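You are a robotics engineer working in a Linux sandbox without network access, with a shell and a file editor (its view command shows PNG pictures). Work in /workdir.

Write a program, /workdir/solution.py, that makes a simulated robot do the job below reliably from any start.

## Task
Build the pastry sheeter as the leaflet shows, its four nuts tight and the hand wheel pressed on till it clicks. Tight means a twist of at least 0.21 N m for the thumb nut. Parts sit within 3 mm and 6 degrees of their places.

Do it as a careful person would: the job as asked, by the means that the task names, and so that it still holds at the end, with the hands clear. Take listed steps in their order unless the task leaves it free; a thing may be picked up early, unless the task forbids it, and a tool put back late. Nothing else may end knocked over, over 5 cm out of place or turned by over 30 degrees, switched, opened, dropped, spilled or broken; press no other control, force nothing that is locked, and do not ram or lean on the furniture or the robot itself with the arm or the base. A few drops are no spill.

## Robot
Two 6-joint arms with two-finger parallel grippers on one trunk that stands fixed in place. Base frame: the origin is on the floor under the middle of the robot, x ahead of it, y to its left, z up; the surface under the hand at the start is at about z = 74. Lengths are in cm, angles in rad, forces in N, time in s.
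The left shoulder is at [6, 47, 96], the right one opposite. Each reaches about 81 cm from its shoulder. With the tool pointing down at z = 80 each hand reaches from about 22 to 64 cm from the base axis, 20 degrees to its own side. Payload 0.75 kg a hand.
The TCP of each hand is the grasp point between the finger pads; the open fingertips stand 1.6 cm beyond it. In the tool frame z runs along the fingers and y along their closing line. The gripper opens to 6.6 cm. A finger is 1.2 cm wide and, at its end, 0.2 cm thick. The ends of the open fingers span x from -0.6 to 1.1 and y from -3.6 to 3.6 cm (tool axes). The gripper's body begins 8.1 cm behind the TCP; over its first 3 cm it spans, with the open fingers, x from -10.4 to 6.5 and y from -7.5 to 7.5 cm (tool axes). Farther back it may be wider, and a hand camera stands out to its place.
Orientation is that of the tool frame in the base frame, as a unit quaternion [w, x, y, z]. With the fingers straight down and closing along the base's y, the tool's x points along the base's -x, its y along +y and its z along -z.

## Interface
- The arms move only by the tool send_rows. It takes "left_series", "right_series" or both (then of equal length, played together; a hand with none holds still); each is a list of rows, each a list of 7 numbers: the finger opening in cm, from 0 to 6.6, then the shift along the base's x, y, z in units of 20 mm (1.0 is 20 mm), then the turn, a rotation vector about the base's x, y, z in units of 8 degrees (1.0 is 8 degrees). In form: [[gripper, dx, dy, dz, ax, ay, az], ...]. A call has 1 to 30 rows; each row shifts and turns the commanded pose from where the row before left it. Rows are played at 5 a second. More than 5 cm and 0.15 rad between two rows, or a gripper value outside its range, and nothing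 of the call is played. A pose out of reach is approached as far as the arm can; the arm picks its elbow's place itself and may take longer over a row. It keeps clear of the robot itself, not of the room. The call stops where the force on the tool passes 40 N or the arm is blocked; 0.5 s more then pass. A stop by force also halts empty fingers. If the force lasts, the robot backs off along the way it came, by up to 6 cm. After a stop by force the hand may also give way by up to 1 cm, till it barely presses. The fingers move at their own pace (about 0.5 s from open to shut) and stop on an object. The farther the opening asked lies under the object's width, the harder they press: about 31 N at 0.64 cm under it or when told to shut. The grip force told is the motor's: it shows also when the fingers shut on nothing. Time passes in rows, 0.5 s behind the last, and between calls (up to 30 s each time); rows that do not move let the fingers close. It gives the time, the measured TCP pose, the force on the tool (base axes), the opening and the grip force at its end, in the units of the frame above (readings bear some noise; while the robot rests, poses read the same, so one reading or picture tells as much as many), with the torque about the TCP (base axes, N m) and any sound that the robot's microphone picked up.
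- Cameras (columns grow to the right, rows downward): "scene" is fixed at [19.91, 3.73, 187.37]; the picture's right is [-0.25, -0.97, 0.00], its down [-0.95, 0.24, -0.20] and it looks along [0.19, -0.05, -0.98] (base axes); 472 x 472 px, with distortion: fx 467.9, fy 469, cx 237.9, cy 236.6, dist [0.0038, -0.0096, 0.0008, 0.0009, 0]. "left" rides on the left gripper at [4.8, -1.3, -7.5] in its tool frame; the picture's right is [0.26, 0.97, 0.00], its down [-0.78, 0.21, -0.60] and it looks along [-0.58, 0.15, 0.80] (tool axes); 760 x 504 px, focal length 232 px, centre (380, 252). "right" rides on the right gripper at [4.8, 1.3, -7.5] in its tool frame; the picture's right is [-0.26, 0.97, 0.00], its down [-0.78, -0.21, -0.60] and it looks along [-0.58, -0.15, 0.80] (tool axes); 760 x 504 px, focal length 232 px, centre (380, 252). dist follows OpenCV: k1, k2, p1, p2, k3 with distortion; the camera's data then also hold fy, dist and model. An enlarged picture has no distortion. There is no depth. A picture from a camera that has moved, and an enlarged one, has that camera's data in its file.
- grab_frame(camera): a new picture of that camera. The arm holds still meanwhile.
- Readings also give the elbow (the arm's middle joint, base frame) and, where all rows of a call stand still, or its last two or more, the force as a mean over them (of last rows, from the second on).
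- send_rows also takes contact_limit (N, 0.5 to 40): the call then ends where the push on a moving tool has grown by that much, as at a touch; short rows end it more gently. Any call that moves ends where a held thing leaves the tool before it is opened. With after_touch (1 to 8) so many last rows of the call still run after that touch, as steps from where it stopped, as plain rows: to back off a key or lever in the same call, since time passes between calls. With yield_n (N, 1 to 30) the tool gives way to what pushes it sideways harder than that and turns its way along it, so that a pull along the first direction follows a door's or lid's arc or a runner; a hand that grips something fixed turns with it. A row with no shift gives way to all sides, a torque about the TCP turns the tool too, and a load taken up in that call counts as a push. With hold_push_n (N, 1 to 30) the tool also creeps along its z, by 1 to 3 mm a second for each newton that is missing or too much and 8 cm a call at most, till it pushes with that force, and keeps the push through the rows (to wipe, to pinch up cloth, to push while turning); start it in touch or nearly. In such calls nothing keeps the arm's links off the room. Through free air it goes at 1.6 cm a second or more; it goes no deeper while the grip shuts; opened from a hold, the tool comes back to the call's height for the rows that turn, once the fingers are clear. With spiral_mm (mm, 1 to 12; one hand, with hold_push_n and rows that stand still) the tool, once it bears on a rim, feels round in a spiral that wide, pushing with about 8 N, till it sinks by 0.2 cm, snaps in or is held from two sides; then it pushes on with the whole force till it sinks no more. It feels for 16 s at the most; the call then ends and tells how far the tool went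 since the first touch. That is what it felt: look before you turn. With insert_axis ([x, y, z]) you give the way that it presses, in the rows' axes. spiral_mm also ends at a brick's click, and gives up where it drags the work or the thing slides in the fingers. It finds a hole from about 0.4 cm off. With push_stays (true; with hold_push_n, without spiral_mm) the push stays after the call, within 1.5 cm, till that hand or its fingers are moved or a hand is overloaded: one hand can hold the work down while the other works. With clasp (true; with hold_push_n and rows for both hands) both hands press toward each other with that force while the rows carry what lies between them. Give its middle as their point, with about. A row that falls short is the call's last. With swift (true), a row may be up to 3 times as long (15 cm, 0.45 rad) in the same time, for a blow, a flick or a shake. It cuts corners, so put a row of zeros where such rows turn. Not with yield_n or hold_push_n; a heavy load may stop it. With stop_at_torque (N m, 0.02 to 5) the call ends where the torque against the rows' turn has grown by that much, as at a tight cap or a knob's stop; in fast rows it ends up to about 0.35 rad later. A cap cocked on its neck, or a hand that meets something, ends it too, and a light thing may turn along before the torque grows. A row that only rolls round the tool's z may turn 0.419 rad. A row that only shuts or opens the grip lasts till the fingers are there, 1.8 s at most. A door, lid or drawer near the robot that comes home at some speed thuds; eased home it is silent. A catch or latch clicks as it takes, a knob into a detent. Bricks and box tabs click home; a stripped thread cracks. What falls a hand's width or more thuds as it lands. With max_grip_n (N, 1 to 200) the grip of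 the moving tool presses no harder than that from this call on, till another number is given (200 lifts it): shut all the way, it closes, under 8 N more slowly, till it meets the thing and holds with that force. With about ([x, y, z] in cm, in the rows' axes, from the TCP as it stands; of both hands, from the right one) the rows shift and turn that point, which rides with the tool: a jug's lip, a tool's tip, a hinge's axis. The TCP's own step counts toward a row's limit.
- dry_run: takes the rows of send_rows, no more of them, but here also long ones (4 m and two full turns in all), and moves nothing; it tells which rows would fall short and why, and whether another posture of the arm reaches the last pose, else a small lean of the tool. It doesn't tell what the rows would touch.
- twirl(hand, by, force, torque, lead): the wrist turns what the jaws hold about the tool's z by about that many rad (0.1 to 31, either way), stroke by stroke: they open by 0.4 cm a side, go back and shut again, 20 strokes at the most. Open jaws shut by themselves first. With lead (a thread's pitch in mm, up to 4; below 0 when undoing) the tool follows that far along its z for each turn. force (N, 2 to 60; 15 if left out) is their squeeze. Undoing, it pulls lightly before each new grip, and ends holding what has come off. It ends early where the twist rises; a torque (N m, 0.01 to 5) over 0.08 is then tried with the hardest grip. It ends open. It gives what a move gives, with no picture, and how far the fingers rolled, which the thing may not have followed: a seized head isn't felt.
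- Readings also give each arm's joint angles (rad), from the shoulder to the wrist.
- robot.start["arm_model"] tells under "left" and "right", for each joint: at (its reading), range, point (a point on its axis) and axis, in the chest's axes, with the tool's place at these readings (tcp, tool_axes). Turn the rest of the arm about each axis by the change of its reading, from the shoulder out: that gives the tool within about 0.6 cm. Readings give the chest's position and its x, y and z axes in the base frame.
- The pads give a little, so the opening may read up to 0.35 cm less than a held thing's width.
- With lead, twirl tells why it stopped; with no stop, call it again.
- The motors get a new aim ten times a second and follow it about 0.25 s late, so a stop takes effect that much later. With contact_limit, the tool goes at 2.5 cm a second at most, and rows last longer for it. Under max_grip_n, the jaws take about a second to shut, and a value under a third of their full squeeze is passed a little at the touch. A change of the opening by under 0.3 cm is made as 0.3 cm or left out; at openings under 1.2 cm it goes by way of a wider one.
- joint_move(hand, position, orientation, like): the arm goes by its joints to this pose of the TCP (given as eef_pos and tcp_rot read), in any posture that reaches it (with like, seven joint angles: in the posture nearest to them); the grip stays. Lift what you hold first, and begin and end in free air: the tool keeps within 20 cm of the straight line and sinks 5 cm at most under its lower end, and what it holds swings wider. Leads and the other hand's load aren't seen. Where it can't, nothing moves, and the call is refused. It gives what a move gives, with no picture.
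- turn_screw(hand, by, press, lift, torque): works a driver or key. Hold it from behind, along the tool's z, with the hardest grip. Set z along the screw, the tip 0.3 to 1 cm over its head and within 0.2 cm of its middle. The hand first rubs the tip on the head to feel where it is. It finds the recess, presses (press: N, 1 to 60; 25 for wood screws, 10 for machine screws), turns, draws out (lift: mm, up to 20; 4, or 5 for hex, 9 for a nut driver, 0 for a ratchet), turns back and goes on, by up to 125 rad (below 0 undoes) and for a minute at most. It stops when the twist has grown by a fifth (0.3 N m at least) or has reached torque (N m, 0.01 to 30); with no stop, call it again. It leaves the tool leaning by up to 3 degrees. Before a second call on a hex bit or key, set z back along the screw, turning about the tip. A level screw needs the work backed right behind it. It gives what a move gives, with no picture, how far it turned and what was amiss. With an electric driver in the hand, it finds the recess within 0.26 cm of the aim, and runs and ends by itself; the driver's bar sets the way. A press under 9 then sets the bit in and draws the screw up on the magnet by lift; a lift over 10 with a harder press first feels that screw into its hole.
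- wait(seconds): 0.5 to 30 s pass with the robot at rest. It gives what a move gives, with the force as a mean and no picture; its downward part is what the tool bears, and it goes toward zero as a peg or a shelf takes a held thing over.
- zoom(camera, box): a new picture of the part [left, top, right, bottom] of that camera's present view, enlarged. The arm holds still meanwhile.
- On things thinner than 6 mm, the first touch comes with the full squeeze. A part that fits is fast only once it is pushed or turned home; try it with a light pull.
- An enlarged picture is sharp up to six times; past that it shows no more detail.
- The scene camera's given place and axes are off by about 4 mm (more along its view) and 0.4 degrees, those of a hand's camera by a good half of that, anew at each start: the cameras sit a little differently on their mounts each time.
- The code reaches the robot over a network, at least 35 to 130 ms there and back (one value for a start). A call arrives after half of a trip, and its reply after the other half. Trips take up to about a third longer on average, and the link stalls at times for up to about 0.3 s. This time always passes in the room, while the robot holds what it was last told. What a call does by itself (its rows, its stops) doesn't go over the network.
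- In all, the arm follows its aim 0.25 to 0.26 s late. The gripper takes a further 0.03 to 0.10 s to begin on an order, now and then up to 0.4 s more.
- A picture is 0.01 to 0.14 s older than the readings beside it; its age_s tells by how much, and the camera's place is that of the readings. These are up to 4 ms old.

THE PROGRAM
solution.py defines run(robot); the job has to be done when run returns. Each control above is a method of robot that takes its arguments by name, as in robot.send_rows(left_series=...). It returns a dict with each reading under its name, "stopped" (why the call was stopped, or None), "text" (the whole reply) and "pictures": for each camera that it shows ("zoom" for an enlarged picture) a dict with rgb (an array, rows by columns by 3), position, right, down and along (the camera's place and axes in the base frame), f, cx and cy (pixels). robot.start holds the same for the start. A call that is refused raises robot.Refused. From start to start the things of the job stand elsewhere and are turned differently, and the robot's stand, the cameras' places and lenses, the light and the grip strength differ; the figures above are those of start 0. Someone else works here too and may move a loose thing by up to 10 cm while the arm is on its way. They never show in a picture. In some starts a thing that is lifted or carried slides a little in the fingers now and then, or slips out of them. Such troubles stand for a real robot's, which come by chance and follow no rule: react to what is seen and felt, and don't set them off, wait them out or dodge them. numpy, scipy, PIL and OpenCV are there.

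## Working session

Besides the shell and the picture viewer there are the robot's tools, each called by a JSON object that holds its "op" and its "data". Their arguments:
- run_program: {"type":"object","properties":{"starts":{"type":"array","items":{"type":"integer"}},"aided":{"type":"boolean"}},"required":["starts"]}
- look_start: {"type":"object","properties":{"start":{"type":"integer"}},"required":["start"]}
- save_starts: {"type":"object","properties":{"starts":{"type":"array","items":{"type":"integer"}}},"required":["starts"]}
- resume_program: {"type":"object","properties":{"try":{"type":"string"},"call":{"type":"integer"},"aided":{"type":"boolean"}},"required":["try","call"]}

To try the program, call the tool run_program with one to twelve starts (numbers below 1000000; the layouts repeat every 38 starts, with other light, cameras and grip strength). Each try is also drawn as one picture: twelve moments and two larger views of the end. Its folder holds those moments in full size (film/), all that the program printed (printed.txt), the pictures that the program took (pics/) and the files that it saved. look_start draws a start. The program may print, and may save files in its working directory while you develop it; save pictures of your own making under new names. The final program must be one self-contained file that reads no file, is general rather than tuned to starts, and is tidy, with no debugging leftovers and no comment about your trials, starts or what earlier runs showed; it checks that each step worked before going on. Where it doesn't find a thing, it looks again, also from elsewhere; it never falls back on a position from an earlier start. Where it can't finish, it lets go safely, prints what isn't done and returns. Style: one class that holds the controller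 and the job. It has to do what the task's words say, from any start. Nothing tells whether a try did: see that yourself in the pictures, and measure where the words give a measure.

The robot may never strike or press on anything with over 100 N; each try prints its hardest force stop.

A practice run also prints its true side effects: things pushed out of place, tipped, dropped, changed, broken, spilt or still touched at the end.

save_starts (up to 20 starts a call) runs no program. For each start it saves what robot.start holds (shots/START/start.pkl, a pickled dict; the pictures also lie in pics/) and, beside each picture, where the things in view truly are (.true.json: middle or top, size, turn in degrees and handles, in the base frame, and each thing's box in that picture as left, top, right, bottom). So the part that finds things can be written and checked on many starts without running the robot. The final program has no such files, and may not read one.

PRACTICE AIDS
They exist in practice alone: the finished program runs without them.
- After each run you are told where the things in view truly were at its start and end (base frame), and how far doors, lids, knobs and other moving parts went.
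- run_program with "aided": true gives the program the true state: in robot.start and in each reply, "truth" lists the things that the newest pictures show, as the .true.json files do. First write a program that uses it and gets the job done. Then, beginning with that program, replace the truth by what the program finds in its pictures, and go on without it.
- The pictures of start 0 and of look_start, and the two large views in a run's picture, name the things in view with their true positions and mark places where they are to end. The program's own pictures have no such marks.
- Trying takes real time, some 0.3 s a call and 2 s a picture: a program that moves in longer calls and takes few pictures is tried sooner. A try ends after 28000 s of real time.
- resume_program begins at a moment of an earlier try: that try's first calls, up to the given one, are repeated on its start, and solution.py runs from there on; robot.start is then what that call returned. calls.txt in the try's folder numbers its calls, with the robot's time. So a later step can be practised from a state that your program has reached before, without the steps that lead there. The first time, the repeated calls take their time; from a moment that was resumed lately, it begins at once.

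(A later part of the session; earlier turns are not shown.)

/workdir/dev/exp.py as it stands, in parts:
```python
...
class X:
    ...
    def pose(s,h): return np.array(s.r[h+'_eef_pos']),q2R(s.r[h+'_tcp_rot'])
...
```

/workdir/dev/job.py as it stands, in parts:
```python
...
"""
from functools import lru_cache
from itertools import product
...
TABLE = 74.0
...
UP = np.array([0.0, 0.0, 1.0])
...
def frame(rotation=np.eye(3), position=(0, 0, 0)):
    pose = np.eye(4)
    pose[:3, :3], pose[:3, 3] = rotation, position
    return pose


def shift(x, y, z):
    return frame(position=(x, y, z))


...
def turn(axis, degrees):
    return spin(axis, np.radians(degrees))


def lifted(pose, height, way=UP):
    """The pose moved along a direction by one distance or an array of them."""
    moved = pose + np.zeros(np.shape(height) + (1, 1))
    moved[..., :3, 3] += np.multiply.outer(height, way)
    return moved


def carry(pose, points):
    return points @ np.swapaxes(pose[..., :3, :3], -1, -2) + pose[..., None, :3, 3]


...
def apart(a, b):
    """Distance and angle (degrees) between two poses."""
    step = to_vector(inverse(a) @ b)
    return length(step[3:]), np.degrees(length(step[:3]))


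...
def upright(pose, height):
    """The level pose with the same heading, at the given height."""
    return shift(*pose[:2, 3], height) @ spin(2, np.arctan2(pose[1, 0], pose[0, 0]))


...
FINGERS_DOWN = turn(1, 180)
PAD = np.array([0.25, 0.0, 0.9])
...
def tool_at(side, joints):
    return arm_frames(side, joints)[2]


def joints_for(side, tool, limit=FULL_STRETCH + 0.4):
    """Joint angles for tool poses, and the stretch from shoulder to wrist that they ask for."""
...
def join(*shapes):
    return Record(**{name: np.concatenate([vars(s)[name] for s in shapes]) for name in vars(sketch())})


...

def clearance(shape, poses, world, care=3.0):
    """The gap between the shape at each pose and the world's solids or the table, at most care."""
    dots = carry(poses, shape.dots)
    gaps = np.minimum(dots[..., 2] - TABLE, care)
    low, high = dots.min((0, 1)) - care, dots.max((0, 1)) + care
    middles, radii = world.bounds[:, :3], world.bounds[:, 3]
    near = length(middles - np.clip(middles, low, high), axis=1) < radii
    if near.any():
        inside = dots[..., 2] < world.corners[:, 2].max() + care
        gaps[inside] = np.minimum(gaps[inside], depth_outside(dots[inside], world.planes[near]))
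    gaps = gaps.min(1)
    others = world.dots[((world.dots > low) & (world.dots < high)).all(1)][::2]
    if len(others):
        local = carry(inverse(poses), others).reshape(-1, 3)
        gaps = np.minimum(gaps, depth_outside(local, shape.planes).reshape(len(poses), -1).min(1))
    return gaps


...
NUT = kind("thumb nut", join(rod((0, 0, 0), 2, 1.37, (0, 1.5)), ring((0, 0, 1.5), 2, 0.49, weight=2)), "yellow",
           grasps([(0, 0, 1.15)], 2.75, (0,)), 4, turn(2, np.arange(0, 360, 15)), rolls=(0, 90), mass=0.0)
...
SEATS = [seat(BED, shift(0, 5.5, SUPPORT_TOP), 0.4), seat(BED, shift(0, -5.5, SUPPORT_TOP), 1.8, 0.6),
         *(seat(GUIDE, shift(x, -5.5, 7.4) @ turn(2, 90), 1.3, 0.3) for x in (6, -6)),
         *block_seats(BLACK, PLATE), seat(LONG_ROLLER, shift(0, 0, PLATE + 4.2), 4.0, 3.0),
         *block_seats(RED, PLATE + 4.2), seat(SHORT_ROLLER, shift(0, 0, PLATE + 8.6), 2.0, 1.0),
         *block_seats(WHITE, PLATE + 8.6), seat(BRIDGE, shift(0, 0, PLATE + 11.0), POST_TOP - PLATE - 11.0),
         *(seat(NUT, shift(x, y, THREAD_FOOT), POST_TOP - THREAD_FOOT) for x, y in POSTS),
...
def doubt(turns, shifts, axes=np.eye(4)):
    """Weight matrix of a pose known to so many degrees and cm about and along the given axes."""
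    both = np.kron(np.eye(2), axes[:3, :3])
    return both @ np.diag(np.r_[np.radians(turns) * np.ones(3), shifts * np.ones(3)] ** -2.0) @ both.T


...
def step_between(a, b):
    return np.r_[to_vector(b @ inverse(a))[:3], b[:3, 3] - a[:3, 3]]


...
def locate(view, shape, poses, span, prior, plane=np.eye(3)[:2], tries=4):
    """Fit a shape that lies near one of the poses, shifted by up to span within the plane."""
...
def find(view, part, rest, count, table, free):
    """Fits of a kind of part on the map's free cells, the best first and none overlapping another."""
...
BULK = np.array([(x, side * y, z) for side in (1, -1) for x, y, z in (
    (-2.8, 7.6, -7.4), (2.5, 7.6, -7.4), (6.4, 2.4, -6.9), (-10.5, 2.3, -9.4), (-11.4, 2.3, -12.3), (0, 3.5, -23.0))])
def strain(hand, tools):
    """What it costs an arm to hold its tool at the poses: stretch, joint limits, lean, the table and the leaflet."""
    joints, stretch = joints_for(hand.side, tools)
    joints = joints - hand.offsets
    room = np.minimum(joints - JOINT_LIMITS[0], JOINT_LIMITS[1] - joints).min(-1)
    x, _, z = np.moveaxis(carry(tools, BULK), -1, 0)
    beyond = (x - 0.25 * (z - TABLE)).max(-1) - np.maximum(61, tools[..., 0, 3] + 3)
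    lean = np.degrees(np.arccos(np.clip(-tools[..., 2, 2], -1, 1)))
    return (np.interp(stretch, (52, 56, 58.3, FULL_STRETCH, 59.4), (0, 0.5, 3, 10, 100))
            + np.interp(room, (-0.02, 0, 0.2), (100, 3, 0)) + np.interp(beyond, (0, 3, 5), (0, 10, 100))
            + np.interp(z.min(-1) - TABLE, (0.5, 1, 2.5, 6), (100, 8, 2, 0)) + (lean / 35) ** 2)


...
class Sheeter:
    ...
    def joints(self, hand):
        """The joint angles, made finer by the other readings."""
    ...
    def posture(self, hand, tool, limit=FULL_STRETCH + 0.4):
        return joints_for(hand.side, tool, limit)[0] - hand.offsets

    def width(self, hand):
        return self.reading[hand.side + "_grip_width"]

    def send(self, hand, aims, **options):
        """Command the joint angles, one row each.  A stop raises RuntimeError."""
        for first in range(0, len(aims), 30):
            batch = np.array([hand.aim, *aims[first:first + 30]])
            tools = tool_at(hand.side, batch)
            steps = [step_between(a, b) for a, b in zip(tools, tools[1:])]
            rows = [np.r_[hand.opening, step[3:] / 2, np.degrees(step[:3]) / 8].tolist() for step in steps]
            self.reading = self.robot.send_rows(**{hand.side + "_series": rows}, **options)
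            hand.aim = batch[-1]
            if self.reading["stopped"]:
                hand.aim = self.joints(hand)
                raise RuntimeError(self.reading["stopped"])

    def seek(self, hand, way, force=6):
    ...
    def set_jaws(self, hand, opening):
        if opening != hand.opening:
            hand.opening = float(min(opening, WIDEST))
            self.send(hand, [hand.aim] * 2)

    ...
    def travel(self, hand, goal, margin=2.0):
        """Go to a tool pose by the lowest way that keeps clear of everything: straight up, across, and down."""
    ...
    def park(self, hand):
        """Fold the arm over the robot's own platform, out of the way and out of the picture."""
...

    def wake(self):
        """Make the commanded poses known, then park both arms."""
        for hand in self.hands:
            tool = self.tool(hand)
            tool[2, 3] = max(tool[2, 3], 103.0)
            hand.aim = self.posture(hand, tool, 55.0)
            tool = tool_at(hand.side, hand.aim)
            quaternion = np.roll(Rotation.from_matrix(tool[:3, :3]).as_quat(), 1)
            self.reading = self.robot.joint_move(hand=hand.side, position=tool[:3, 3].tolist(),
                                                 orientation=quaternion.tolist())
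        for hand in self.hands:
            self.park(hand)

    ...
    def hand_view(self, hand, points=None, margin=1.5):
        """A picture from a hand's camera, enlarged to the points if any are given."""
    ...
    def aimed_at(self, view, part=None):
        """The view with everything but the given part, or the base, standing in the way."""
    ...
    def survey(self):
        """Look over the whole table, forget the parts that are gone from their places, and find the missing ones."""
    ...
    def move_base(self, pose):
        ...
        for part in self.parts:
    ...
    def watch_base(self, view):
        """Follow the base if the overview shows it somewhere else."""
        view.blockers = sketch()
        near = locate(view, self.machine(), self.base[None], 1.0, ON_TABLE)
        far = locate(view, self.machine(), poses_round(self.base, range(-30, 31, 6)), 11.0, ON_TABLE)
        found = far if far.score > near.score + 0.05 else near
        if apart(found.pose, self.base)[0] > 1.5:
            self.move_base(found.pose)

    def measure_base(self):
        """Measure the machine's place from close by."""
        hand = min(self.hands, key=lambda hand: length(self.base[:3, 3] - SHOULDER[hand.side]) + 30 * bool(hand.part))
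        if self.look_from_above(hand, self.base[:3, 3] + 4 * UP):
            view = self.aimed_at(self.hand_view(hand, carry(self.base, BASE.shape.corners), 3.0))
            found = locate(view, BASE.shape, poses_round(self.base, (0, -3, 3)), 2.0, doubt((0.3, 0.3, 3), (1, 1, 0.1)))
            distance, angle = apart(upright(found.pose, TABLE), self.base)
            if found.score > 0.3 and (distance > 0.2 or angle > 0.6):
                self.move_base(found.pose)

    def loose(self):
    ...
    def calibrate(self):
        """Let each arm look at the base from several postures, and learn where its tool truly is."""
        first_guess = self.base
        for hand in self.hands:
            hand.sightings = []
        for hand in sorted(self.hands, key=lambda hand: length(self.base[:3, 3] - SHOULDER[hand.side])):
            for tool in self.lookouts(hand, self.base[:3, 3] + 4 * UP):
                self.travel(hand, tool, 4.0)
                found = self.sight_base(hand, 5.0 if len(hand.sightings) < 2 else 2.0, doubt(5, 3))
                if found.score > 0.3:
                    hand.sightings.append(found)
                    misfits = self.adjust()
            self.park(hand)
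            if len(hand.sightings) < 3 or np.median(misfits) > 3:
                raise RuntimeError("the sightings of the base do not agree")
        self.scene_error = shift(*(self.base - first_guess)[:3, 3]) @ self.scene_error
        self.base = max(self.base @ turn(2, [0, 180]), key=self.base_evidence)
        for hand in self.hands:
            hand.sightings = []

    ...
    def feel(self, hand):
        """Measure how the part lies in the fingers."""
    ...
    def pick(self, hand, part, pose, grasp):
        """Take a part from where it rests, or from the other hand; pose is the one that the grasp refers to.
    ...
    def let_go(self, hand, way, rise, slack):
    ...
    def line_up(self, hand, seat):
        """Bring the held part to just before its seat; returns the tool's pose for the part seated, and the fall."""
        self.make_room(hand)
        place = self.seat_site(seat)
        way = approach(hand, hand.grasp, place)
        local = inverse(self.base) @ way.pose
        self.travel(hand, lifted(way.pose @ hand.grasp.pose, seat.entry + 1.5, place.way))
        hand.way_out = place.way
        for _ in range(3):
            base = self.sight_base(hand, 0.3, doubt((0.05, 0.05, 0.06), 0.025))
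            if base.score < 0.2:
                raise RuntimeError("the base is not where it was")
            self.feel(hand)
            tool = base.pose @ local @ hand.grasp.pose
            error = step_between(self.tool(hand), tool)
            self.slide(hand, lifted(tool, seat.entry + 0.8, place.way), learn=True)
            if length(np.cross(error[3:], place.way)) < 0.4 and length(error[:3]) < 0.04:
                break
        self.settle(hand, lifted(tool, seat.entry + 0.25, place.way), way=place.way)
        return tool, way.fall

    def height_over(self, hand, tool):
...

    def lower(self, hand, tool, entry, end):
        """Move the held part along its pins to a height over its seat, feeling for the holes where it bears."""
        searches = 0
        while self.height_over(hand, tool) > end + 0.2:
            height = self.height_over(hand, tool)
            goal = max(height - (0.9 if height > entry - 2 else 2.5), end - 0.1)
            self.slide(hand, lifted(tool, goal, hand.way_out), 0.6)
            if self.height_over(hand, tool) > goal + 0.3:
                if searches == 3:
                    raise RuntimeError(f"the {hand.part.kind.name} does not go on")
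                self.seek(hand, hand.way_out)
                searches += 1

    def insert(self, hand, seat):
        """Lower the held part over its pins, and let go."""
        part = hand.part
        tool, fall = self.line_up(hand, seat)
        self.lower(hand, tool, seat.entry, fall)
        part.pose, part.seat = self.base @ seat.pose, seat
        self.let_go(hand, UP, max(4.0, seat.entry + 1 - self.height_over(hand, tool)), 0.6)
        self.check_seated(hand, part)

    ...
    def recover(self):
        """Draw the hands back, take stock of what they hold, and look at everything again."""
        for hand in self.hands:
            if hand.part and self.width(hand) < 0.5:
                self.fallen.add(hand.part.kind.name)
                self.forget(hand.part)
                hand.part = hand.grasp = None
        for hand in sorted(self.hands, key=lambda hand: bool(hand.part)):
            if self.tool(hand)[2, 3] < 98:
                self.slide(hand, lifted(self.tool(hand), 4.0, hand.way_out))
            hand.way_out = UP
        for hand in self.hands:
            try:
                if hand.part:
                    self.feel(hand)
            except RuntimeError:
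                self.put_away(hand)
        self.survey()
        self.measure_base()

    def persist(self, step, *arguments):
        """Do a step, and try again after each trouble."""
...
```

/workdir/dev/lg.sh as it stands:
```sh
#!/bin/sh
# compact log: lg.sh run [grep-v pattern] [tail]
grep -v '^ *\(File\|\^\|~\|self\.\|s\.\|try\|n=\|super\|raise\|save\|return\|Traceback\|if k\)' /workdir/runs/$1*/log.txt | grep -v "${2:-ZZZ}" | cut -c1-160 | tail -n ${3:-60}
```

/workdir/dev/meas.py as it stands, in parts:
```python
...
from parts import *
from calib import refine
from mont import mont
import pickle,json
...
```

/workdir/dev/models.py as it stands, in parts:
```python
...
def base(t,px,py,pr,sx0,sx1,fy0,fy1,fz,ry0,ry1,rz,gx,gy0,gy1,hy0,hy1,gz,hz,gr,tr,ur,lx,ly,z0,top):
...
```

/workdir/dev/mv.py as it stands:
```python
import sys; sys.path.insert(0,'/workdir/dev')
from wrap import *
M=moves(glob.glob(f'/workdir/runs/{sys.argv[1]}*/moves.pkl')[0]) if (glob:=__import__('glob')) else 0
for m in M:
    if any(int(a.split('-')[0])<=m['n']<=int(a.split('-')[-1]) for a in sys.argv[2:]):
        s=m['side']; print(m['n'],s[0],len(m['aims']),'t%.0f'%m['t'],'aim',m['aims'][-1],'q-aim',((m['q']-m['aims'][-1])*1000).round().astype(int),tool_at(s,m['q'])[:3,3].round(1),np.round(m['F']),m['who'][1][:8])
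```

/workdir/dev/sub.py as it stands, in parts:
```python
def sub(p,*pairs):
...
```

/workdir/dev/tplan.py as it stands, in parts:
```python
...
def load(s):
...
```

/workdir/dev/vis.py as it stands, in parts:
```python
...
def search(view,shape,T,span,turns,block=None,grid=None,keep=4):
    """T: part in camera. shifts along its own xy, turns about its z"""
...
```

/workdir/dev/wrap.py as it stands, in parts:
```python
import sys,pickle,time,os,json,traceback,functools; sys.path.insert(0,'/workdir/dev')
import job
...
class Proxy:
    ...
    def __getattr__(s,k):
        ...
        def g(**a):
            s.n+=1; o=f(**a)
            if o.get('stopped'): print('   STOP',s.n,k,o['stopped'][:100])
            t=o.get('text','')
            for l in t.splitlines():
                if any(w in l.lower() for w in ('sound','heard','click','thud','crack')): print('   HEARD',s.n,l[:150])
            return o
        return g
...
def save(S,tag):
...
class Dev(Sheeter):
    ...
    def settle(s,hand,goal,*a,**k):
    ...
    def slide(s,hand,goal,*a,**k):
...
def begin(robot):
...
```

```bash
cd /workdir && for r in 19 14; do awk '$1>60' runs/023_start$r/log.txt | grep -B0 'sight_base\|check_seated\|SEEK' | sed 's/sight_base base//; s/deg.*//; s/check_seated/==/' | awk '{printf "%s; ", $0} /==/ {print ""}' | tr -s ' ' | cut -c1-230 | head -13; echo; done; awk '$1>=320 && $1<=329 || $1>=382 && $1<=391|| $1>=130 && $1<=138' runs/023_start19/log.txt | grep 'slide\|settle' | cut -c1-80
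```

```text
 96 sc 0.51 n 344 mm[ 0.9 0.1 -0.4] ; --; 106 == dough bed sc 0.78 n 206 mm[-0.2 -0.2 -0. ] ; 
--; 128 sc 0.33 n 101 mm[ 0. -0.3 -0.3] ; --; 138 SEEK [ 0.8 -0.1 -2.7] [-0.4 -0.2 -0.3]; 141 == dough bed sc 0.78 n 192 mm[ 0.5 0.4 -0.3] ; 
--; 259 sc 0.54 n 339 mm[-0.8 0.4 0.2] ; --; 267 == dough gui sc 0.84 n 108 mm[ 1. -0.5 -1.2] ; 
--; 285 sc 0.59 n 376 mm[-1.2 2. -0.1] ; --; 294 == dough gui sc 0.85 n 135 mm[1.8 0.9 0.6] ; 
--; 315 sc 0.59 n 355 mm[-0.6 0. 0.5] ; --; 329 SEEK [-0.1 -0.1 -1.8] [ 0.1 -0.9 0.2]; 332 == black blo sc 0.66 n 173 mm[-0.3 0.3 0.3] ; 
--; 381 sc 0.44 n 262 mm[-0.1 0.2 0.2] ; --; 391 SEEK [ 2.1 -1.2 -13.2] [ 1.8 0.3 -0.1]; 394 == black blo sc 0.49 n 123 mm[ 0.3 2.5 -0.8] ; 
--; 413 sc 0.50 n 153 mm[-0.2 -0.1 -0.5] ; --; 422 == long-axle sc 0.55 n 196 mm[-0.7 -0.9 0.6] ; 
--; 442 sc 0.62 n 204 mm[ 0.2 -0.2 0.2] ; --; 450 SEEK [ -1.5 -0.6 -74. ] [ 0.3 -1.3 -1. ]; 453 == red block sc 0.80 n 124 mm[0.4 0.4 1.6] ; 
--; 493 sc 0.48 n 168 mm[-0.3 -0.1 -0.3] ; --; 507 == red block sc 0.62 n 141 mm[1.6 0.2 1.4] ; 
--; 525 sc 0.50 n 79 mm[-0.1 -0.1 -0.4] ; --; 535 == short-axl sc 0.56 n 161 mm[ 0.4 -0.5 -0.1] ; 
--; 553 sc 0.65 n 115 mm[ 0.2 -0.3 0.1] ; --; 563 == white blo sc 0.82 n 137 mm[-1. 0. -0.1] ; 
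--; 609 sc 0.67 n 118 mm[-0.3 0.1 0. ] ; --; 623 == white blo sc 0.65 n 161 mm[-0.3 0.4 0.1] ; 
--; 641 sc 0.00 n 0 mm[0. 0. 0.] ; --; 659 sc 0.00 n 0 mm[ 0. -0. 0.] ; --; 677 sc 0.00 n 0 mm[0. 0. 0.] ; --; 695 sc 0.00 n 0 mm[-0. 0. 0.] ; --; 713 sc 0.00 n 0 mm[-0. 0. 0.] ; --; 731 sc 0.00 n 0 mm[0. 0. 0.] ; --; 749 sc 0.00 

 76 sc 0.62 n 363 mm[-0.3 -0.2 -0.7] ; --; 83 == dough bed sc 0.85 n 206 mm[ 0. -0.4 -0.8] ; 
--; 100 sc 0.54 n 84 mm[-0.3 -0.4 -0.3] ; --; 112 == dough bed sc 0.77 n 179 mm[ 0.8 0.2 -0.9] ; 
--; 130 sc 0.51 n 339 mm[-0.2 -0. -0.1] ; --; 139 == dough gui sc 0.74 n 121 mm[-0.6 0.6 -0.1] ; 
--; 160 sc 0.58 n 301 mm[-1. 0.2 0.3] ; --; 169 == dough gui sc 0.80 n 105 mm[-0.2 1. -0.6] ; 
--; 188 sc 0.51 n 285 mm[-0.2 -0.1 0.1] ; --; 201 SEEK [ 0.9 -0.5 -3.1] [-0.1 1.3 -2.3]; 204 == black blo sc 0.58 n 141 mm[ 1.5 0.5 -1.6] ; 
--; 250 sc 0.67 n 329 mm[-0.5 -0.2 -0.5] ; --; 264 SEEK [-0.9 0.2 -1.8] [-0.2 -0.5 -0.5]; --; 266 SEEK [-0.6 1.4 -3.6] [-0.9 -1. -0.5]; 269 == black blo sc 0.74 n 172 mm[ 0.6 -0.8 0.4] ; 
--; 288 sc 0.58 n 127 mm[-0.2 -0.3 -0.3] ; --; 299 == long-axle sc 0.71 n 175 mm[ 0.3 -0. -0. ] ; 
--; 317 sc 0.53 n 189 mm[-0.2 0.3 0. ] ; --; 328 SEEK [-0.9 0.8 -7.5] [-0.1 -0.1 0.2]; --; 330 SEEK [ -0.4 0.2 -22.6] [-0.2 0.6 -0.1]; --; 332 SEEK [ 0. -0.5 -17.4] [ 1.3 -3.9 -0.2]; 335 == red block sc 0.65 n 121 mm[1.5 0.1 0.9] 
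--; 379 sc 0.55 n 155 mm[-0.3 0. -0. ] ; --; 392 == red block sc 0.71 n 212 mm[-0.4 -0.3 0.1] ; 
--; 408 sc 0.62 n 86 mm[-0. -0.2 -0.2] ; --; 416 SEEK [ -2.1 1.1 -10.5] [-0.9 -2.6 -0.7]; 419 == short-axl sc 0.68 n 165 mm[-0.5 -1.4 -0.1] ; 
--; 436 sc 0.58 n 130 mm[-0. -0.1 0.2] ; --; 450 == white blo sc 0.78 n 138 mm[-0.7 0.1 1.1] ; 
--; 496 sc 0.78 n 105 mm[-0.3 -0.5 -0. ] ; --; 507 == white blo sc 0.81 n 149 mm[-0.7 0.8 0.2] ; 
--; 524 sc 0.00 n 0 mm[0. 0. 0.] ; --; 542 sc 0.00 n 0 mm[-0. -0. 0.] ; --; 560 sc 0.00 n 0 mm[0. 0. 0.] ; --; 578 sc 0.00 n 0 mm[0. 0. 0.] ; --; 596 sc 0.00 n 0 mm[-0. -0. 0.] ; --; 614 sc 0.00 n 0 mm[0. 0. 0.] ; --; 632 sc 0.00 

    130 slide [-1.4  0.3 -4.4] F[ 2. -4.  3.] d55.4
    134 settle 4 mm[-0.6 -0.3 -0.4] deg[ 0.1 -0.3  0.2]
    135 slide [ 0.9 -0.7  0.3] F[ 3. -4.  5.] d55.2
    136 slide [ 0.1 -0.3 -0.7] F[-0.  1.  4.] d55.1
    137 slide [ 0.4 -0.5  3.1] F[-1.  3.  0.] d55.1
    321 settle 4 mm[-0.4  0.5 -0.2] deg[-0.2 -0.2  0.1]
    322 slide [-0.3  0.6  0.3] F[5. 4. 6.] d55.3
    323 slide [-0.5 -0.5  0.9] F[4. 4. 5.] d55.1
    324 slide [-1.  -0.3  0.7] F[3. 4. 6.] d54.9
    325 slide [-0.6 -0.3  0.5] F[-2. -1.  5.] d54.3
    326 slide [-0.6 -0.5  0.5] F[ -9. -10.   2.] d53.9
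    327 slide [-0.7  0.   1.8] F[-6. -7.  3.] d53.5
    328 slide [-0.4 -0.3  4.6] F[-13. -11.   7.] d53.3
    383 slide [ 0.5 -1.1 -2. ] F[ 3. -5.  6.] d54.9
    384 settle 1 mm[0.4 0.3 0.2] deg[ 0.  -0.2  0.2]
    385 slide [ 0.2 -0.  -0.7] F[ 3. -5.  5.] d54.5
    386 slide [-0.3  0.4 -0.6] F[ 4. -3.  5.] d54.2
    387 slide [-0.2  0.4  0.1] F[ 3. -4.  5.] d54.0
    388 slide [-0.4  0.3 -0.3] F[ 3. -5.  5.] d53.4
    389 slide [-0.2  0.7  2.9] F[ 3. -5.  5.] d53.0
    390 slide [-0.2  0.9  3. ] F[ 3. -5.  6.] d52.7
```

```bash
cd /workdir && python - <<'E'
import pickle,cv2,glob
im=pickle.load(open('runs/023_start15/scene.pkl','rb'))[0]
a=im[430:1130,130:830,::-1]
f=sorted(glob.glob('runs/023_start15/ov/0084*'))[0]; b=cv2.imread(f); b=cv2.resize(b,(int(b.shape[1]*700/b.shape[0]),700))
import numpy as np
cv2.imwrite('pics/m.png',cv2.resize(np.hstack([a,b]),None,fx=.75,fy=.75,interpolation=cv2.INTER_AREA))
E
python dev/mv.py 023_start15 68-72
```

```text
68 l 4 t113 aim [-0.28  0.71  1.39 -0.59  0.97 -1.38] q-aim [-1 55  5  1  2 -2] [53.1 23.9 79. ] [  6.  -1. -10.] slide
70 l 6 t115 aim [-0.28  0.53  1.28 -0.49  1.22 -1.57] q-aim [-1 50 18  0 -5  6] [53.2 24.  91.2] [ -1.  -1. -10.] travel
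71 l 12 t118 aim [-0.7   0.86  0.75 -0.37  1.16 -2.16] q-aim [ 154 -116  210  -51   21  217] [53.1  9.8 92.1] [-4.  2. -2.] travel
72 l 7 t120 aim [-0.54  0.68  0.84 -0.39  1.3  -2.01] q-aim [-1 30 -8 -1  5  3] [53.3  9.7 97.9] [-4.  3. -8.] slide
```

View /workdir/pics/m.png

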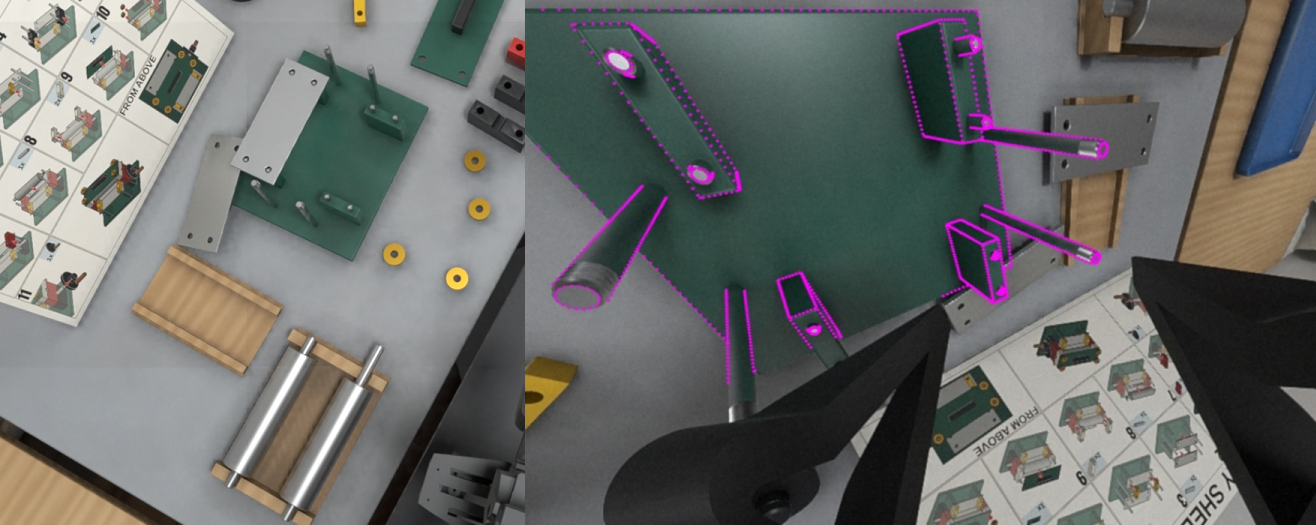

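```bash
cd /workdir && cat dev/sub.py && cat > /tmp/e.py <<'E'
import sys; sys.path.insert(0,'/workdir/dev')
from sub import sub
sub('a_geometry.py',
('from functools import lru_cache','import re\nfrom functools import lru_cache'),
('''def clearance(shape, poses, world, care=3.0):
    """The gap between the shape at each pose and the world's solids or the table, at most care."""
    dots = carry(poses, shape.dots)
    gaps = np.minimum(dots[..., 2] - TABLE, care)
''','''def off_the_robot(points):
    """How far points lie outside the zone that the robot keeps free round its platform and its shoulders."""
    x, y, z = np.moveaxis(points, -1, 0)
    return np.minimum(np.maximum(x - 18.5, z - 84.4), np.maximum(np.hypot(x - 6, np.abs(y) - 47) - 9.8, z - 104))


def clearance(shape, poses, world, care=3.0):
    """The gap between the shape at each pose and the world's solids, the table or the robot, at most care."""
    dots = carry(poses, shape.dots)
    gaps = np.minimum(np.minimum(dots[..., 2] - TABLE, off_the_robot(dots)), care)
'''))
sub('d_planning.py',
('''    x, _, z = np.moveaxis(carry(tools, BULK), -1, 0)
''','''    bulk = carry(tools, BULK)
    x, _, z = np.moveaxis(bulk, -1, 0)
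'''),
('''+ (lean / 35) ** 2)''','''+ (lean / 35) ** 2
            + np.interp(off_the_robot(bulk).min(-1), (-0.1, 0, 1.5), (100, 2, 0)))'''),
('stretch, joint limits, lean, the table and the leaflet."""','stretch, joint limits, lean, and the things round it."""'))
sub('e_motion.py',
('''            if self.reading["stopped"]:
                hand.aim = self.joints(hand)
                raise RuntimeError(self.reading["stopped"])
''','''            short = re.search(r"short by ([\\d.]+) cm and ([\\d.]+) rad", self.reading["text"])
            if self.reading["stopped"] or short and float(short[1]) + 8 * float(short[2]) > 0.5:
                hand.aim = self.joints(hand)
                raise RuntimeError(self.reading["stopped"] or f"the {hand.side} arm fell short")
'''),
(('    def wake(self):','        for hand in self.hands:\n            self.park(hand)\n'),'''    def take_command(self, hand, lowest):
        """Send a hand in free air to a pose near its own, so that its commanded pose is known."""
        tool = self.tool(hand)
        hand.aim = self.posture(hand, lifted(tool, max(lowest - tool[2, 3], 0.5)), 57.0)
        tool = tool_at(hand.side, hand.aim)
        quaternion = np.roll(Rotation.from_matrix(tool[:3, :3]).as_quat(), 1)
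        self.reading = self.robot.joint_move(hand=hand.side, position=tool[:3, 3].tolist(),
                                             orientation=quaternion.tolist())

    def wake(self):
        for hand in self.hands:
            self.take_command(hand, 103.0)
'''))
sub('f_looking.py',
('''        if apart(found.pose, self.base)[0] > 1.5:
            self.move_base(found.pose)
''','''        if apart(found.pose, self.base)[0] > 1.5:
            self.move_base(found.pose)
            self.measure_base()
'''),
('''            distance, angle = apart(upright(found.pose, TABLE), self.base)
            if found.score > 0.3 and (distance > 0.2 or angle > 0.6):
                self.move_base(found.pose)
''','''            if found.score > 0.3:
                self.move_base(found.pose)
            self.park(hand)
'''))
sub('h_job.py',
('if base.score < 0.2:','if base.score < 0.2 and base.seen > 100:'),
('''    def lower(self, hand, tool, entry, end):''','''    def lower(self, hand, tool, seat, end):'''),
('height > entry - 2 else','height > seat.entry - 2 else'),
('''            if self.height_over(hand, tool) > goal + 0.3:
''','''            if self.height_over(hand, tool) > goal + 0.3:
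                if self.height_over(hand, tool) < min(end + 0.8, seat.fall + 0.3):
                    return
'''),
('self.lower(hand, tool, seat.entry, fall)','self.lower(hand, tool, seat, fall)'),
('''        self.survey()
        self.measure_base()
''','''        self.survey()
        for hand in self.hands:
            self.take_command(hand, TABLE)
'''))
E
python /tmp/e.py && ./mk.sh && grep -n -A6 'def wake' dev/job.py && ls runs/023_start14/state* | tr '\n' ' ' | sed 's/runs.023_start14.//g'; python - <<'E'
import re
s=open('/workdir/dev/wrap.py').read()
s=s.replace("""            t=o.get('text','')
""","""            t=o.get('text','')
            if 'short by' in t and k!='dry_run': print('   SHORT',s.n,t[t.find('(row'):t.find('(row')+90].split('\\n')[0])
""")
open('/workdir/dev/wrap.py','w').write(s)
E
cat > solution.py <<'E'
import sys; sys.path.insert(0,'/workdir/dev')
from wrap import *
def run(robot):
    s,resumed=begin(robot)
    try:
        s.persist(s.mount,SEATS[12]); save(s,'bridge')
        seat=SEATS[13]
        for seat in SEATS[13:17]: s.plan([p for p in s.loose() if p.kind is NUT],seat)
        seat=SEATS[13]
        plan=s.plan([p for p in s.loose() if p.kind is NUT],seat)
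        s.pick(plan.hand,plan.part,plan.pose,plan.grasp); save(s,'nutheld')
    except Exception: traceback.print_exc(file=sys.stdout)
E
echo /workdir/runs/023_start14/state_0507_s12.pkl > dev/resume.txt
```

```text
def sub(p,*pairs):
    p='/workdir/src/'+p if '/' not in p else p
    s=open(p).read()
    for a,b in pairs:
        if isinstance(a,tuple):
            i=s.index(a[0]); j=s.index(a[1],i) if a[1] else len(s); s=s[:i]+b+s[j:]
        else:
            assert a in s,(p,a); s=s.replace(a,b)
    open(p,'w').write(s)
1055:    def wake(self):
1056-        for hand in self.hands:
1057-            self.take_command(hand, 103.0)
1058-        for hand in self.hands:
1059-            self.park(hand)
1060-
1061-    # ------------------------------------------------------------ looking
state_0060_s0.pkl state_0060_surveyed.pkl state_0083_s1.pkl state_0112_s2.pkl state_0139_s3.pkl state_0169_s4.pkl state_0204_s5.pkl state_0269_s6.pkl state_0299_s7.pkl state_0335_s8.pkl state_0392_s9.pkl state_0419_s10.pkl state_0450_s11.pkl state_0507_s12.pkl state_0538_rec.pkl state_0538_s12.pkl state_0556_rec.pkl state_0556_s12.pkl state_0574_rec.pkl state_0574_s12.pkl state_0592_rec.pkl state_0592_s12.pkl state_0610_rec.pkl state_0610_s12.pkl state_0628_rec.pkl state_0628_s12.pkl 
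```

{"op": "resume_program", "data": {"try": "023_start14", "call": 507}}

```text
start 14: the program ran to its end; ended at 824 s after 48 calls; force stops 1, the hardest at 40 N; side effects: sh nut3 is still touched; picture: runs/026_start14/film.png
truly, at the start (base frame, cm): sheeter base middle [41.5, 3.1, 81.1], turned -87.0 degrees; black bearing block middle [26.4, -12.0, 76.1], turned -66.0 degrees; black bearing block middle [28.5, -17.5, 76.1], turned -90.0 degrees; red bearing block middle [26.7, -22.4, 76.2], turned -79.0 degrees; red bearing block middle [28.5, -27.5, 76.2], turned -90.0 degrees; white bearing block middle [28.4, -32.6, 75.2], turned -93.0 degrees; white bearing block middle [29.5, -37.1, 75.2], turned -93.0 degrees; long-axle roller middle [27.3, 32.3, 77.0], turned -176.0 degrees; short-axle roller middle [34.8, 34.3, 77.0], turned -176.0 degrees; steel dough bed middle [44.9, 33.5, 75.4], turned -92.0 degrees; yellow dough guide middle [49.2, -15.3, 74.9], turned 15.0 degrees; steel dough bed middle [53.9, 33.3, 75.4], turned -92.0 degrees; yellow dough guide middle [53.2, -12.9, 74.9], turned -177.0 degrees; bridge plate middle [40.7, -21.7, 75.5], turned -92.0 degrees; thumb nut middle [28.0, 11.9, 74.7], turned 152.0 degrees; thumb nut middle [52.7, 18.0, 74.7], turned -82.0 degrees
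truly, at the end (base frame, cm): sheeter base middle [41.5, 3.1, 81.1], turned -87.0 degrees; black bearing block middle [41.9, -5.7, 77.5], turned -87.0 degrees; black bearing block middle [41.1, 12.0, 77.5], turned -87.0 degrees; red bearing block middle [41.0, 11.9, 81.8], turned 93.0 degrees; red bearing block middle [41.8, -5.7, 81.8], turned 93.0 degrees; white bearing block middle [41.0, 12.0, 85.2], turned 93.0 degrees; white bearing block middle [41.9, -5.7, 85.2], turned 93.0 degrees; long-axle roller middle [41.5, 1.5, 79.6], turned 3.0 degrees; short-axle roller middle [41.4, 3.2, 84.0], turned 3.0 degrees; steel dough bed middle [36.1, 2.8, 81.2], turned 93.0 degrees; yellow dough guide middle [36.2, -3.1, 82.4], turned -87.0 degrees; steel dough bed middle [47.0, 3.4, 81.2], turned -87.0 degrees; yellow dough guide middle [35.7, 8.8, 82.4], turned -87.0 degrees; bridge plate middle [41.5, 3.2, 87.9], turned -87.0 degrees; thumb nut middle [28.0, 11.9, 74.7], turned 152.0 degrees; thumb nut middle [52.7, 18.0, 74.7], turned -82.0 degrees
```

```bash
cd /workdir && dev/lg.sh 026 ZZZ 50; ls runs/026*/state*
```

```text
507 t764 plan bridge plate 0s cost 4.5 right +0.0/-30 
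    512 sight bridge pl sc 0.75 n 282 mm[ 0.8 -0.2 -0.2] deg[ 0.4 -0.1 -0.2]
    513 slide [ 0.2 -0.4  0.7] F[ 3. -0.  5.] d38.3
    514 sight bridge pl sc 0.73 n 279 mm[-0.  -0.   0.3] deg[-0.3  0.   0. ]
    515 settle 1 mm[ 1.1  0.3 -0.7] deg[-0.1  0.  -0.2]
    516 slide [ 0.4 -0.9 -0. ] F[-3. -1.  5.] d38.5
    517 settle 1 mm[-0.3  0.8  0.2] deg[-0.1  0.   0.1]
    518 shut 1.56
    519 slide [-1.9 -2.1 -1.9] F[  4.   3. -12.] d38.5
    520 feel bridge pl sc 0.72 n 159 mm[-0.2  0.8 -0.1] deg[-0.4  0.3 -0.1]
520 t783 plan bridge plate 0s cost 1.2 right +0.0/-30 
    524 sight_base base sc 0.00 n 0 mm[0. 0. 0.] deg[0. 0. 0.]
    525 feel bridge pl sc 0.74 n 159 mm[ 0.   0.1 -0. ] deg[ 0.1  0.  -0. ]
    526 slide [-0.7 -1.2  0.1] F[-16. -18.  -4.] d55.8
    527 sight_base base sc 0.00 n 0 mm[0. 0. 0.] deg[0. 0. 0.]
    528 feel bridge pl sc 0.75 n 160 mm[-0.  0. -0.] deg[0.1 0.  0. ]
    529 slide [ 0.  -1.7 -0.4] F[-15. -17.  -2.] d55.8
    534 settle 5 mm[-2.2  0.2  0.5] deg[-0.2 -0.4  0.2]
    535 slide [-0.9  0.3 -0.8] F[-2. -4.  1.] d55.5
    536 slide [0.3 1.7 0.6] F[2. 2. 3.] d55.3
    537 slide [0.2 1.1 0.8] F[13. 14. -7.] d55.2
    540 check_seated bridge pl sc 0.69 n 252 mm[-1.4  0.4  0.2] deg[ 0.2 -0.  -0. ]
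540 t805 plan thumb nut 0s cost 4.2 right +0.0/+10 
540 t805 plan thumb nut 0s cost 3.4 right +0.0/+10 
540 t805 plan thumb nut 0s cost 2.4 left +0.0/+0 
540 t805 plan thumb nut 0s cost 2.2 left +0.0/+0 
540 t805 plan thumb nut 0s cost 4.2 right +0.0/+10 
    545 sight thumb nut sc 0.68 n 94 mm[-0.7  0.4 -1.5] deg[-0.1  0.2  6. ]
    546 slide [0.7 2.3 2.7] F[1. 3. 5.] d49.6
    547 sight thumb nut sc 0.67 n 94 mm[ 0.3 -0.1 -0.2] deg[-0.  -0.3  0.2]
    549 settle 2 mm[ 0.4  0.2 -0.4] deg[0.  0.2 0.1]
    550 slide [-0.1 -0.5 -0.1] F[-1. -2.  4.] d49.5
    552 settle 2 mm[0.  0.9 0.7] deg[-0.2  0.1 -0. ]
    553 shut 2.65
    554 slide [0.3 0.8 0.6] F[  0.  -0. -10.] d49.6
    555 feel thumb nut sc 0.72 n 62 mm[-0.1  0.4 -0.2] deg[ 0.3 -0.3  0. ]
runs/026_start14/state_0507_s12.pkl
runs/026_start14/state_0540_bridge.pkl
runs/026_start14/state_0555_nutheld.pkl
```

```bash
cd /workdir && cat > dev/nutlib.py <<'E'
from wrap import *
def brief(o,side):
    return ' | '.join(l for l in o['text'].splitlines() if not l.startswith(('left_','right_','chest')))[:420]+' T%s F%s w%.2f'%(np.round(o[side+'_wrist_torque'],2),np.round(o[side+'_wrist_force']),o[side+'_grip_width'])
def nut_height(s,h,part,seat):
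    P=s.base@seat.pose
    view=s.aimed_at(s.hand_view(h,carry(lifted(P,np.array([0,1.4])),NUT.shape.corners).reshape(-1,3),1.0),part)
    f=locate(view,NUT.shape,lifted(P,np.arange(0,1.5,.3)),0.3,doubt((3,3,20),(0.1,0.1,1)))
    d=step_between(P,f.pose); print('NUT mm',(d[3:]*10).round(1),'deg',np.degrees(d[:2]).round(1),'sc %.2f'%f.score); return f
E
cat > solution.py <<'E'
import sys; sys.path.insert(0,'/workdir/dev')
from nutlib import *
def run(robot):
    s,resumed=begin(robot)
    try:
        h=s.hands[1]; seat=SEATS[14]; part=h.part
        tool,fall=s.line_up(h,seat)
        for g in np.arange(1.3,0.2,-0.2):
            s.slide(h,lifted(tool,g),0.4); print('goal %.1f at %.2f'%(g,s.height_over(h,tool)))
            if s.height_over(h,tool)>g+.3: break
        s.feel(h); print('held nut over seat',step_between(s.base@seat.pose,part.pose)[3:])
        z=s.height_over(h,tool); s.slide(h,lifted(tool,z))
        part.seat=seat; s.let_go(h,UP,3.0,0.8)
        f=nut_height(s,h,part,seat); part.pose=f.pose; save(s,'nutset')
        P=upright(frame(np.eye(3),(s.base@seat.pose)[:3,3]),f.pose[2,3])
        c=[P@turn(2,a)@shift(0,0,1.15)@FINGERS_DOWN@shift(*-PAD) for a in range(0,360,15)]
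        t=min(c,key=lambda t:abs(joints_for(h.side,t)[0][5]))
        s.travel(h,lifted(t,2.5)); s.settle(h,lifted(t,1.5)); s.settle(h,t); save(s,'nutready')
        for k in range(8):
            z0=s.tool(h)
            o=s.robot.twirl(hand=h.side,by=3.14,force=15,torque=0.25,lead=1.5); s.reading=o; h.aim=s.joints(h); h.opening=s.width(h)
            print(brief(o,h.side)); print('   moved',step_between(z0,s.tool(h))); nut_height(s,h,part,seat)
    except Exception: traceback.print_exc(file=sys.stdout)
E
echo /workdir/runs/026_start14/state_0555_nutheld.pkl > dev/resume.txt
```

```text
(no output)
```

{"op": "resume_program", "data": {"try": "026_start14", "call": 555}}

```text
start 14: the program ran to its end; ended at 1108 s after 39 calls; force stops 0; side effects: sh nut3 is still touched; picture: runs/027_start14/film.png
truly, at the start (base frame, cm): sheeter base middle [41.5, 3.1, 81.1], turned -87.0 degrees; black bearing block middle [26.4, -12.0, 76.1], turned -66.0 degrees; black bearing block middle [28.5, -17.5, 76.1], turned -90.0 degrees; red bearing block middle [26.7, -22.4, 76.2], turned -79.0 degrees; red bearing block middle [28.5, -27.5, 76.2], turned -90.0 degrees; white bearing block middle [28.4, -32.6, 75.2], turned -93.0 degrees; white bearing block middle [29.5, -37.1, 75.2], turned -93.0 degrees; long-axle roller middle [27.3, 32.3, 77.0], turned -176.0 degrees; short-axle roller middle [34.8, 34.3, 77.0], turned -176.0 degrees; steel dough bed middle [44.9, 33.5, 75.4], turned -92.0 degrees; yellow dough guide middle [49.2, -15.3, 74.9], turned 15.0 degrees; steel dough bed middle [53.9, 33.3, 75.4], turned -92.0 degrees; yellow dough guide middle [53.2, -12.9, 74.9], turned -177.0 degrees; bridge plate middle [40.7, -21.7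, 75.5], turned -92.0 degrees; thumb nut middle [28.0, 11.9, 74.7], turned 152.0 degrees; thumb nut middle [52.7, 18.0, 74.7], turned -82.0 degrees
truly, at the end (base frame, cm): sheeter base middle [41.5, 3.1, 81.1], turned -87.0 degrees; black bearing block middle [41.1, 12.0, 77.5], turned -87.0 degrees; red bearing block middle [41.0, 11.9, 81.8], turned 93.0 degrees; red bearing block middle [41.8, -5.7, 81.8], turned 93.0 degrees; white bearing block middle [41.0, 12.0, 85.2], turned 93.0 degrees; white bearing block middle [41.9, -5.7, 85.2], turned 93.0 degrees; long-axle roller middle [41.5, 1.5, 79.6], turned 3.0 degrees; short-axle roller middle [41.4, 3.2, 84.0], turned 3.0 degrees; steel dough bed middle [36.1, 2.8, 81.2], turned 93.0 degrees; yellow dough guide middle [36.2, -3.1, 82.4], turned -87.0 degrees; steel dough bed middle [47.0, 3.4, 81.2], turned -87.0 degrees; yellow dough guide middle [35.7, 8.8, 82.4], turned -87.0 degrees; bridge plate middle [41.5, 3.2, 87.9], turned -87.0 degrees; thumb nut middle [28.0, 11.9, 74.7], turned 152.0 degrees; thumb nut middle [52.7, 18.0, 74.7], turned -82.0 degrees; thumb nut middle [56.8, 8.4, 74.7], turned 124.0 degrees
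```

```bash
cd /workdir && grep -v 'nut_height' runs/027*/log.txt | cut -c1-480 | tail -62
```

```text
    559 sight_base base sc 0.56 n 195 mm[-0.1 -0.5  0.1] deg[-0.  0. -0.]
    560 feel thumb nut sc 0.61 n 63 mm[ 0.4 -0.1 -0.4] deg[ 0.1 -0.5  0. ]
    561 slide [0.5 0.5 1.2] F[1. 0. 5.] d52.8
    562 settle 1 mm[-0.4 -0.6 -0. ] deg[-0.1  0.2 -0.1]
    563 slide [-0.3 -0.6 -1.3] F[10. 12. -3.] d52.5
goal 1.3 at 1.17
    564 slide [0.2 1.4 0.6] F[-10. -14.  -0.] d52.5
goal 1.1 at 1.16
    565 slide [0.4 0.8 0.5] F[2. 3. 5.] d52.4
goal 0.9 at 0.95
    566 slide [0.7 0.3 0.3] F[4. 4. 6.] d52.4
goal 0.7 at 0.73
    567 slide [1.1 0.7 1.5] F[-10. -14.  -1.] d52.3
goal 0.5 at 0.65
    568 slide [1.1 0.5 3.3] F[ 8.  9. 15.] d52.3
goal 0.3 at 0.63
    569 feel thumb nut sc 0.47 n 64 mm[ 4.1 -0.5 -3.5] deg[ 0.1 -4.   0. ]
held nut over seat [0.31 0.44 0.3 ]
    570 slide [1.1 0.6 0.2] F[-11. -15.  -3.] d52.4
NUT mm [-0.3  0.2  7.3] deg [-0.6  0.8] sc 0.56
    577 settle 1 mm[ 0.1  0.5 -0.5] deg[-0.1 -0.5  0.1]
    578 settle 1 mm[ 0.2 -0.6 -0. ] deg[-0.  -0.   0.3]
clock: 910.4 | stops so far: 1, the hardest at 40 N | fingers rolled: 3.019 | strokes: 5 T[0.06 0.   0.18] F[-5. -7.  2.] w6.60
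   moved [-0.02 -0.01 -2.99 -0.   -0.28  0.16]
NUT mm [-0.8  0.4  6.5] deg [0.  0.1] sc 0.56
   STOP 581 twirl the arm has no room for the strokes
clock: 938.1 | stops so far: 1, the hardest at 40 N | fingers rolled: 0.052 | strokes: 3 | stopped: the arm has no room for the strokes T[0.14 0.09 0.03] F[7. 8. 4.] w2.72
   moved [-0.01  0.    0.16 -0.21  0.19  0.23]
NUT mm [-0.1  0.6  7. ] deg [ 1.3 -0.4] sc 0.55
   STOP 583 twirl the arm has no room for the strokes
clock: 964.9 | stops so far: 1, the hardest at 40 N | fingers rolled: 0.733 | strokes: 3 | stopped: the arm has no room for the strokes T[-0.17  0.07  0.04] F[-1. -2.  1.] w2.72
   moved [ 0.    0.    0.17 -0.01  0.04 -0.22]
NUT mm [-0.2  0.5  7. ] deg [ 0.9 -0.5] sc 0.58
   STOP 585 twirl the arm has no room for the strokes
clock: 993.1 | stops so far: 1, the hardest at 40 N | fingers rolled: 0.995 | strokes: 3 | stopped: the arm has no room for the strokes T[0.15 0.09 0.04] F[2. 3. 2.] w2.72
   moved [-0.    0.    0.16  0.01 -0.08  0.1 ]
NUT mm [-0.1  0.9  6.8] deg [ 1.2 -0.5] sc 0.56
clock: 1016.4 | stops so far: 1, the hardest at 40 N | fingers rolled: 3.142 | strokes: 2 T[ 0.24 -0.06  0.08] F[-6. -6. -1.] w4.22
   moved [ 0.   -0.   -0.    0.03  0.15 -0.05]
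NUT mm [0.2 1.2 6.6] deg [ 1.1 -0.8] sc 0.55
   STOP 589 twirl the arm has no room for the strokes
clock: 1043.8 | stops so far: 1, the hardest at 40 N | fingers rolled: 0.716 | strokes: 3 | stopped: the arm has no room for the strokes T[ 0.18 -0.08  0.06] F[-5. -7. -0.] w2.65
   moved [-0.01 -0.01 -0.44  0.   -0.07  0.19]
NUT mm [-0.6  0.5  5.5] deg [0.6 0.1] sc 0.54
   STOP 591 twirl the arm has no room for the strokes
clock: 1076.0 | stops so far: 1, the hardest at 40 N | fingers rolled: 0.367 | strokes: 3 | stopped: the arm has no room for the strokes T[ 0.22 -0.26  0.19] F[-12. -12.  -1.] w2.72
   moved [ 0.01  0.01 -0.05 -0.01 -0.01  0.19]
NUT mm [0.1 0.9 6. ] deg [ 0.4 -0.8] sc 0.54
   STOP 593 twirl the arm has no room for the strokes
clock: 1107.6 | stops so far: 1, the hardest at 40 N | fingers rolled: 0.052 | strokes: 3 | stopped: the arm has no room for the strokes T[ 0.25 -0.27  0.2 ] F[-15. -15.   0.] w2.72
   moved [ 0.    0.01 -0.01 -0.04 -0.08 -0.09]
NUT mm [0.  0.8 6. ] deg [ 0.4 -1. ] sc 0.52
```

```bash
cd /workdir && ls runs/027*/state*; cat > solution.py <<'E'
import sys; sys.path.insert(0,'/workdir/dev')
from nutlib import *
def run(robot):
    s,resumed=begin(robot)
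    try:
        h=s.hands[1]; seat=SEATS[14]; part=next(p for p in s.parts if p.seat is seat)
        P=frame(np.eye(3),(s.base@seat.pose)[:3,3]); z=0.7
        def roll(to,step=.4,**k):
            a=h.aim.copy(); n=int(abs(to-a[5])/step)+1; A=np.tile(a,(n,1)); A[:,5]=np.linspace(a[5],to,n+1)[1:]
            s.send(h,list(A)+[A[-1]],**k)
        def tq(): return -s.reading['right_wrist_torque'][2],(h.aim-s.joints(h))[5]*1000
        for k in range(9):
            s.set_jaws(h,3.6); roll(-2.5)
            c=[lifted(P,z-0.05)@turn(2,a)@shift(0,0,1.15+.9)@FINGERS_DOWN for a in range(0,360,1)]
            t=min(c,key=lambda t:abs(s.posture(h,t)[5]+2.5)); s.settle(h,t)
            h.opening=0.; s.send(h,[h.aim]*3,max_grip_n=12 if k<7 else 20 if k==7 else 200)
            out=[]
            for a in np.linspace(-2.5,2.5,8)[1:]:
                roll(a); out.append('%.2f/%.0f'%tq())
            print(k,'w%.2f g%.0f'%(s.width(h),s.reading['right_gripper_force']),' '.join(out),np.round(s.reading['right_wrist_force']))
            s.set_jaws(h,3.6); f=nut_height(s,h,part,seat); z=max(0,f.pose[2,3]-P[2,3]); save(s,'k%d'%k)
    except Exception: traceback.print_exc(file=sys.stdout)
E
ls /workdir/runs/027*/state*nutready.pkl > dev/resume.txt
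```

```text
runs/027_start14/state_0573_nutset.pkl
runs/027_start14/state_0578_nutready.pkl
```

{"op": "resume_program", "data": {"try": "027_start14", "call": 578}}

```text
start 14: the program ran to its end; ended at 989 s after 107 calls; force stops 0; side effects: sh nut3 is still touched; picture: runs/028_start14/film.png
truly, at the start (base frame, cm): sheeter base middle [41.5, 3.1, 81.1], turned -87.0 degrees; black bearing block middle [26.4, -12.0, 76.1], turned -66.0 degrees; black bearing block middle [28.5, -17.5, 76.1], turned -90.0 degrees; red bearing block middle [26.7, -22.4, 76.2], turned -79.0 degrees; red bearing block middle [28.5, -27.5, 76.2], turned -90.0 degrees; white bearing block middle [28.4, -32.6, 75.2], turned -93.0 degrees; white bearing block middle [29.5, -37.1, 75.2], turned -93.0 degrees; long-axle roller middle [27.3, 32.3, 77.0], turned -176.0 degrees; short-axle roller middle [34.8, 34.3, 77.0], turned -176.0 degrees; steel dough bed middle [44.9, 33.5, 75.4], turned -92.0 degrees; yellow dough guide middle [49.2, -15.3, 74.9], turned 15.0 degrees; steel dough bed middle [53.9, 33.3, 75.4], turned -92.0 degrees; yellow dough guide middle [53.2, -12.9, 74.9], turned -177.0 degrees; bridge plate middle [40.7, -21.7, 75.5], turned -92.0 degrees; thumb nut middle [28.0, 11.9, 74.7], turned 152.0 degrees; thumb nut middle [52.7, 18.0, 74.7], turned -82.0 degrees
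truly, at the end (base frame, cm): sheeter base middle [41.5, 3.1, 81.1], turned -87.0 degrees; black bearing block middle [41.1, 12.0, 77.5], turned -87.0 degrees; red bearing block middle [41.0, 11.9, 81.8], turned 93.0 degrees; red bearing block middle [41.8, -5.7, 81.8], turned 93.0 degrees; white bearing block middle [41.0, 12.0, 85.2], turned 93.0 degrees; white bearing block middle [41.9, -5.7, 85.2], turned 93.0 degrees; long-axle roller middle [41.5, 1.5, 79.6], turned 3.0 degrees; short-axle roller middle [41.4, 3.2, 84.0], turned 3.0 degrees; steel dough bed middle [36.1, 2.8, 81.2], turned 93.0 degrees; yellow dough guide middle [36.2, -3.1, 82.4], turned -87.0 degrees; steel dough bed middle [47.0, 3.4, 81.2], turned -87.0 degrees; yellow dough guide middle [35.7, 8.8, 82.4], turned -87.0 degrees; bridge plate middle [41.5, 3.2, 87.9], turned -87.0 degrees; thumb nut middle [28.0, 11.9, 74.7], turned 152.0 degrees; thumb nut middle [52.7, 18.0, 74.7], turned -82.0 degrees; thumb nut middle [56.8, 8.4, 74.7], turned 124.0 degrees
```

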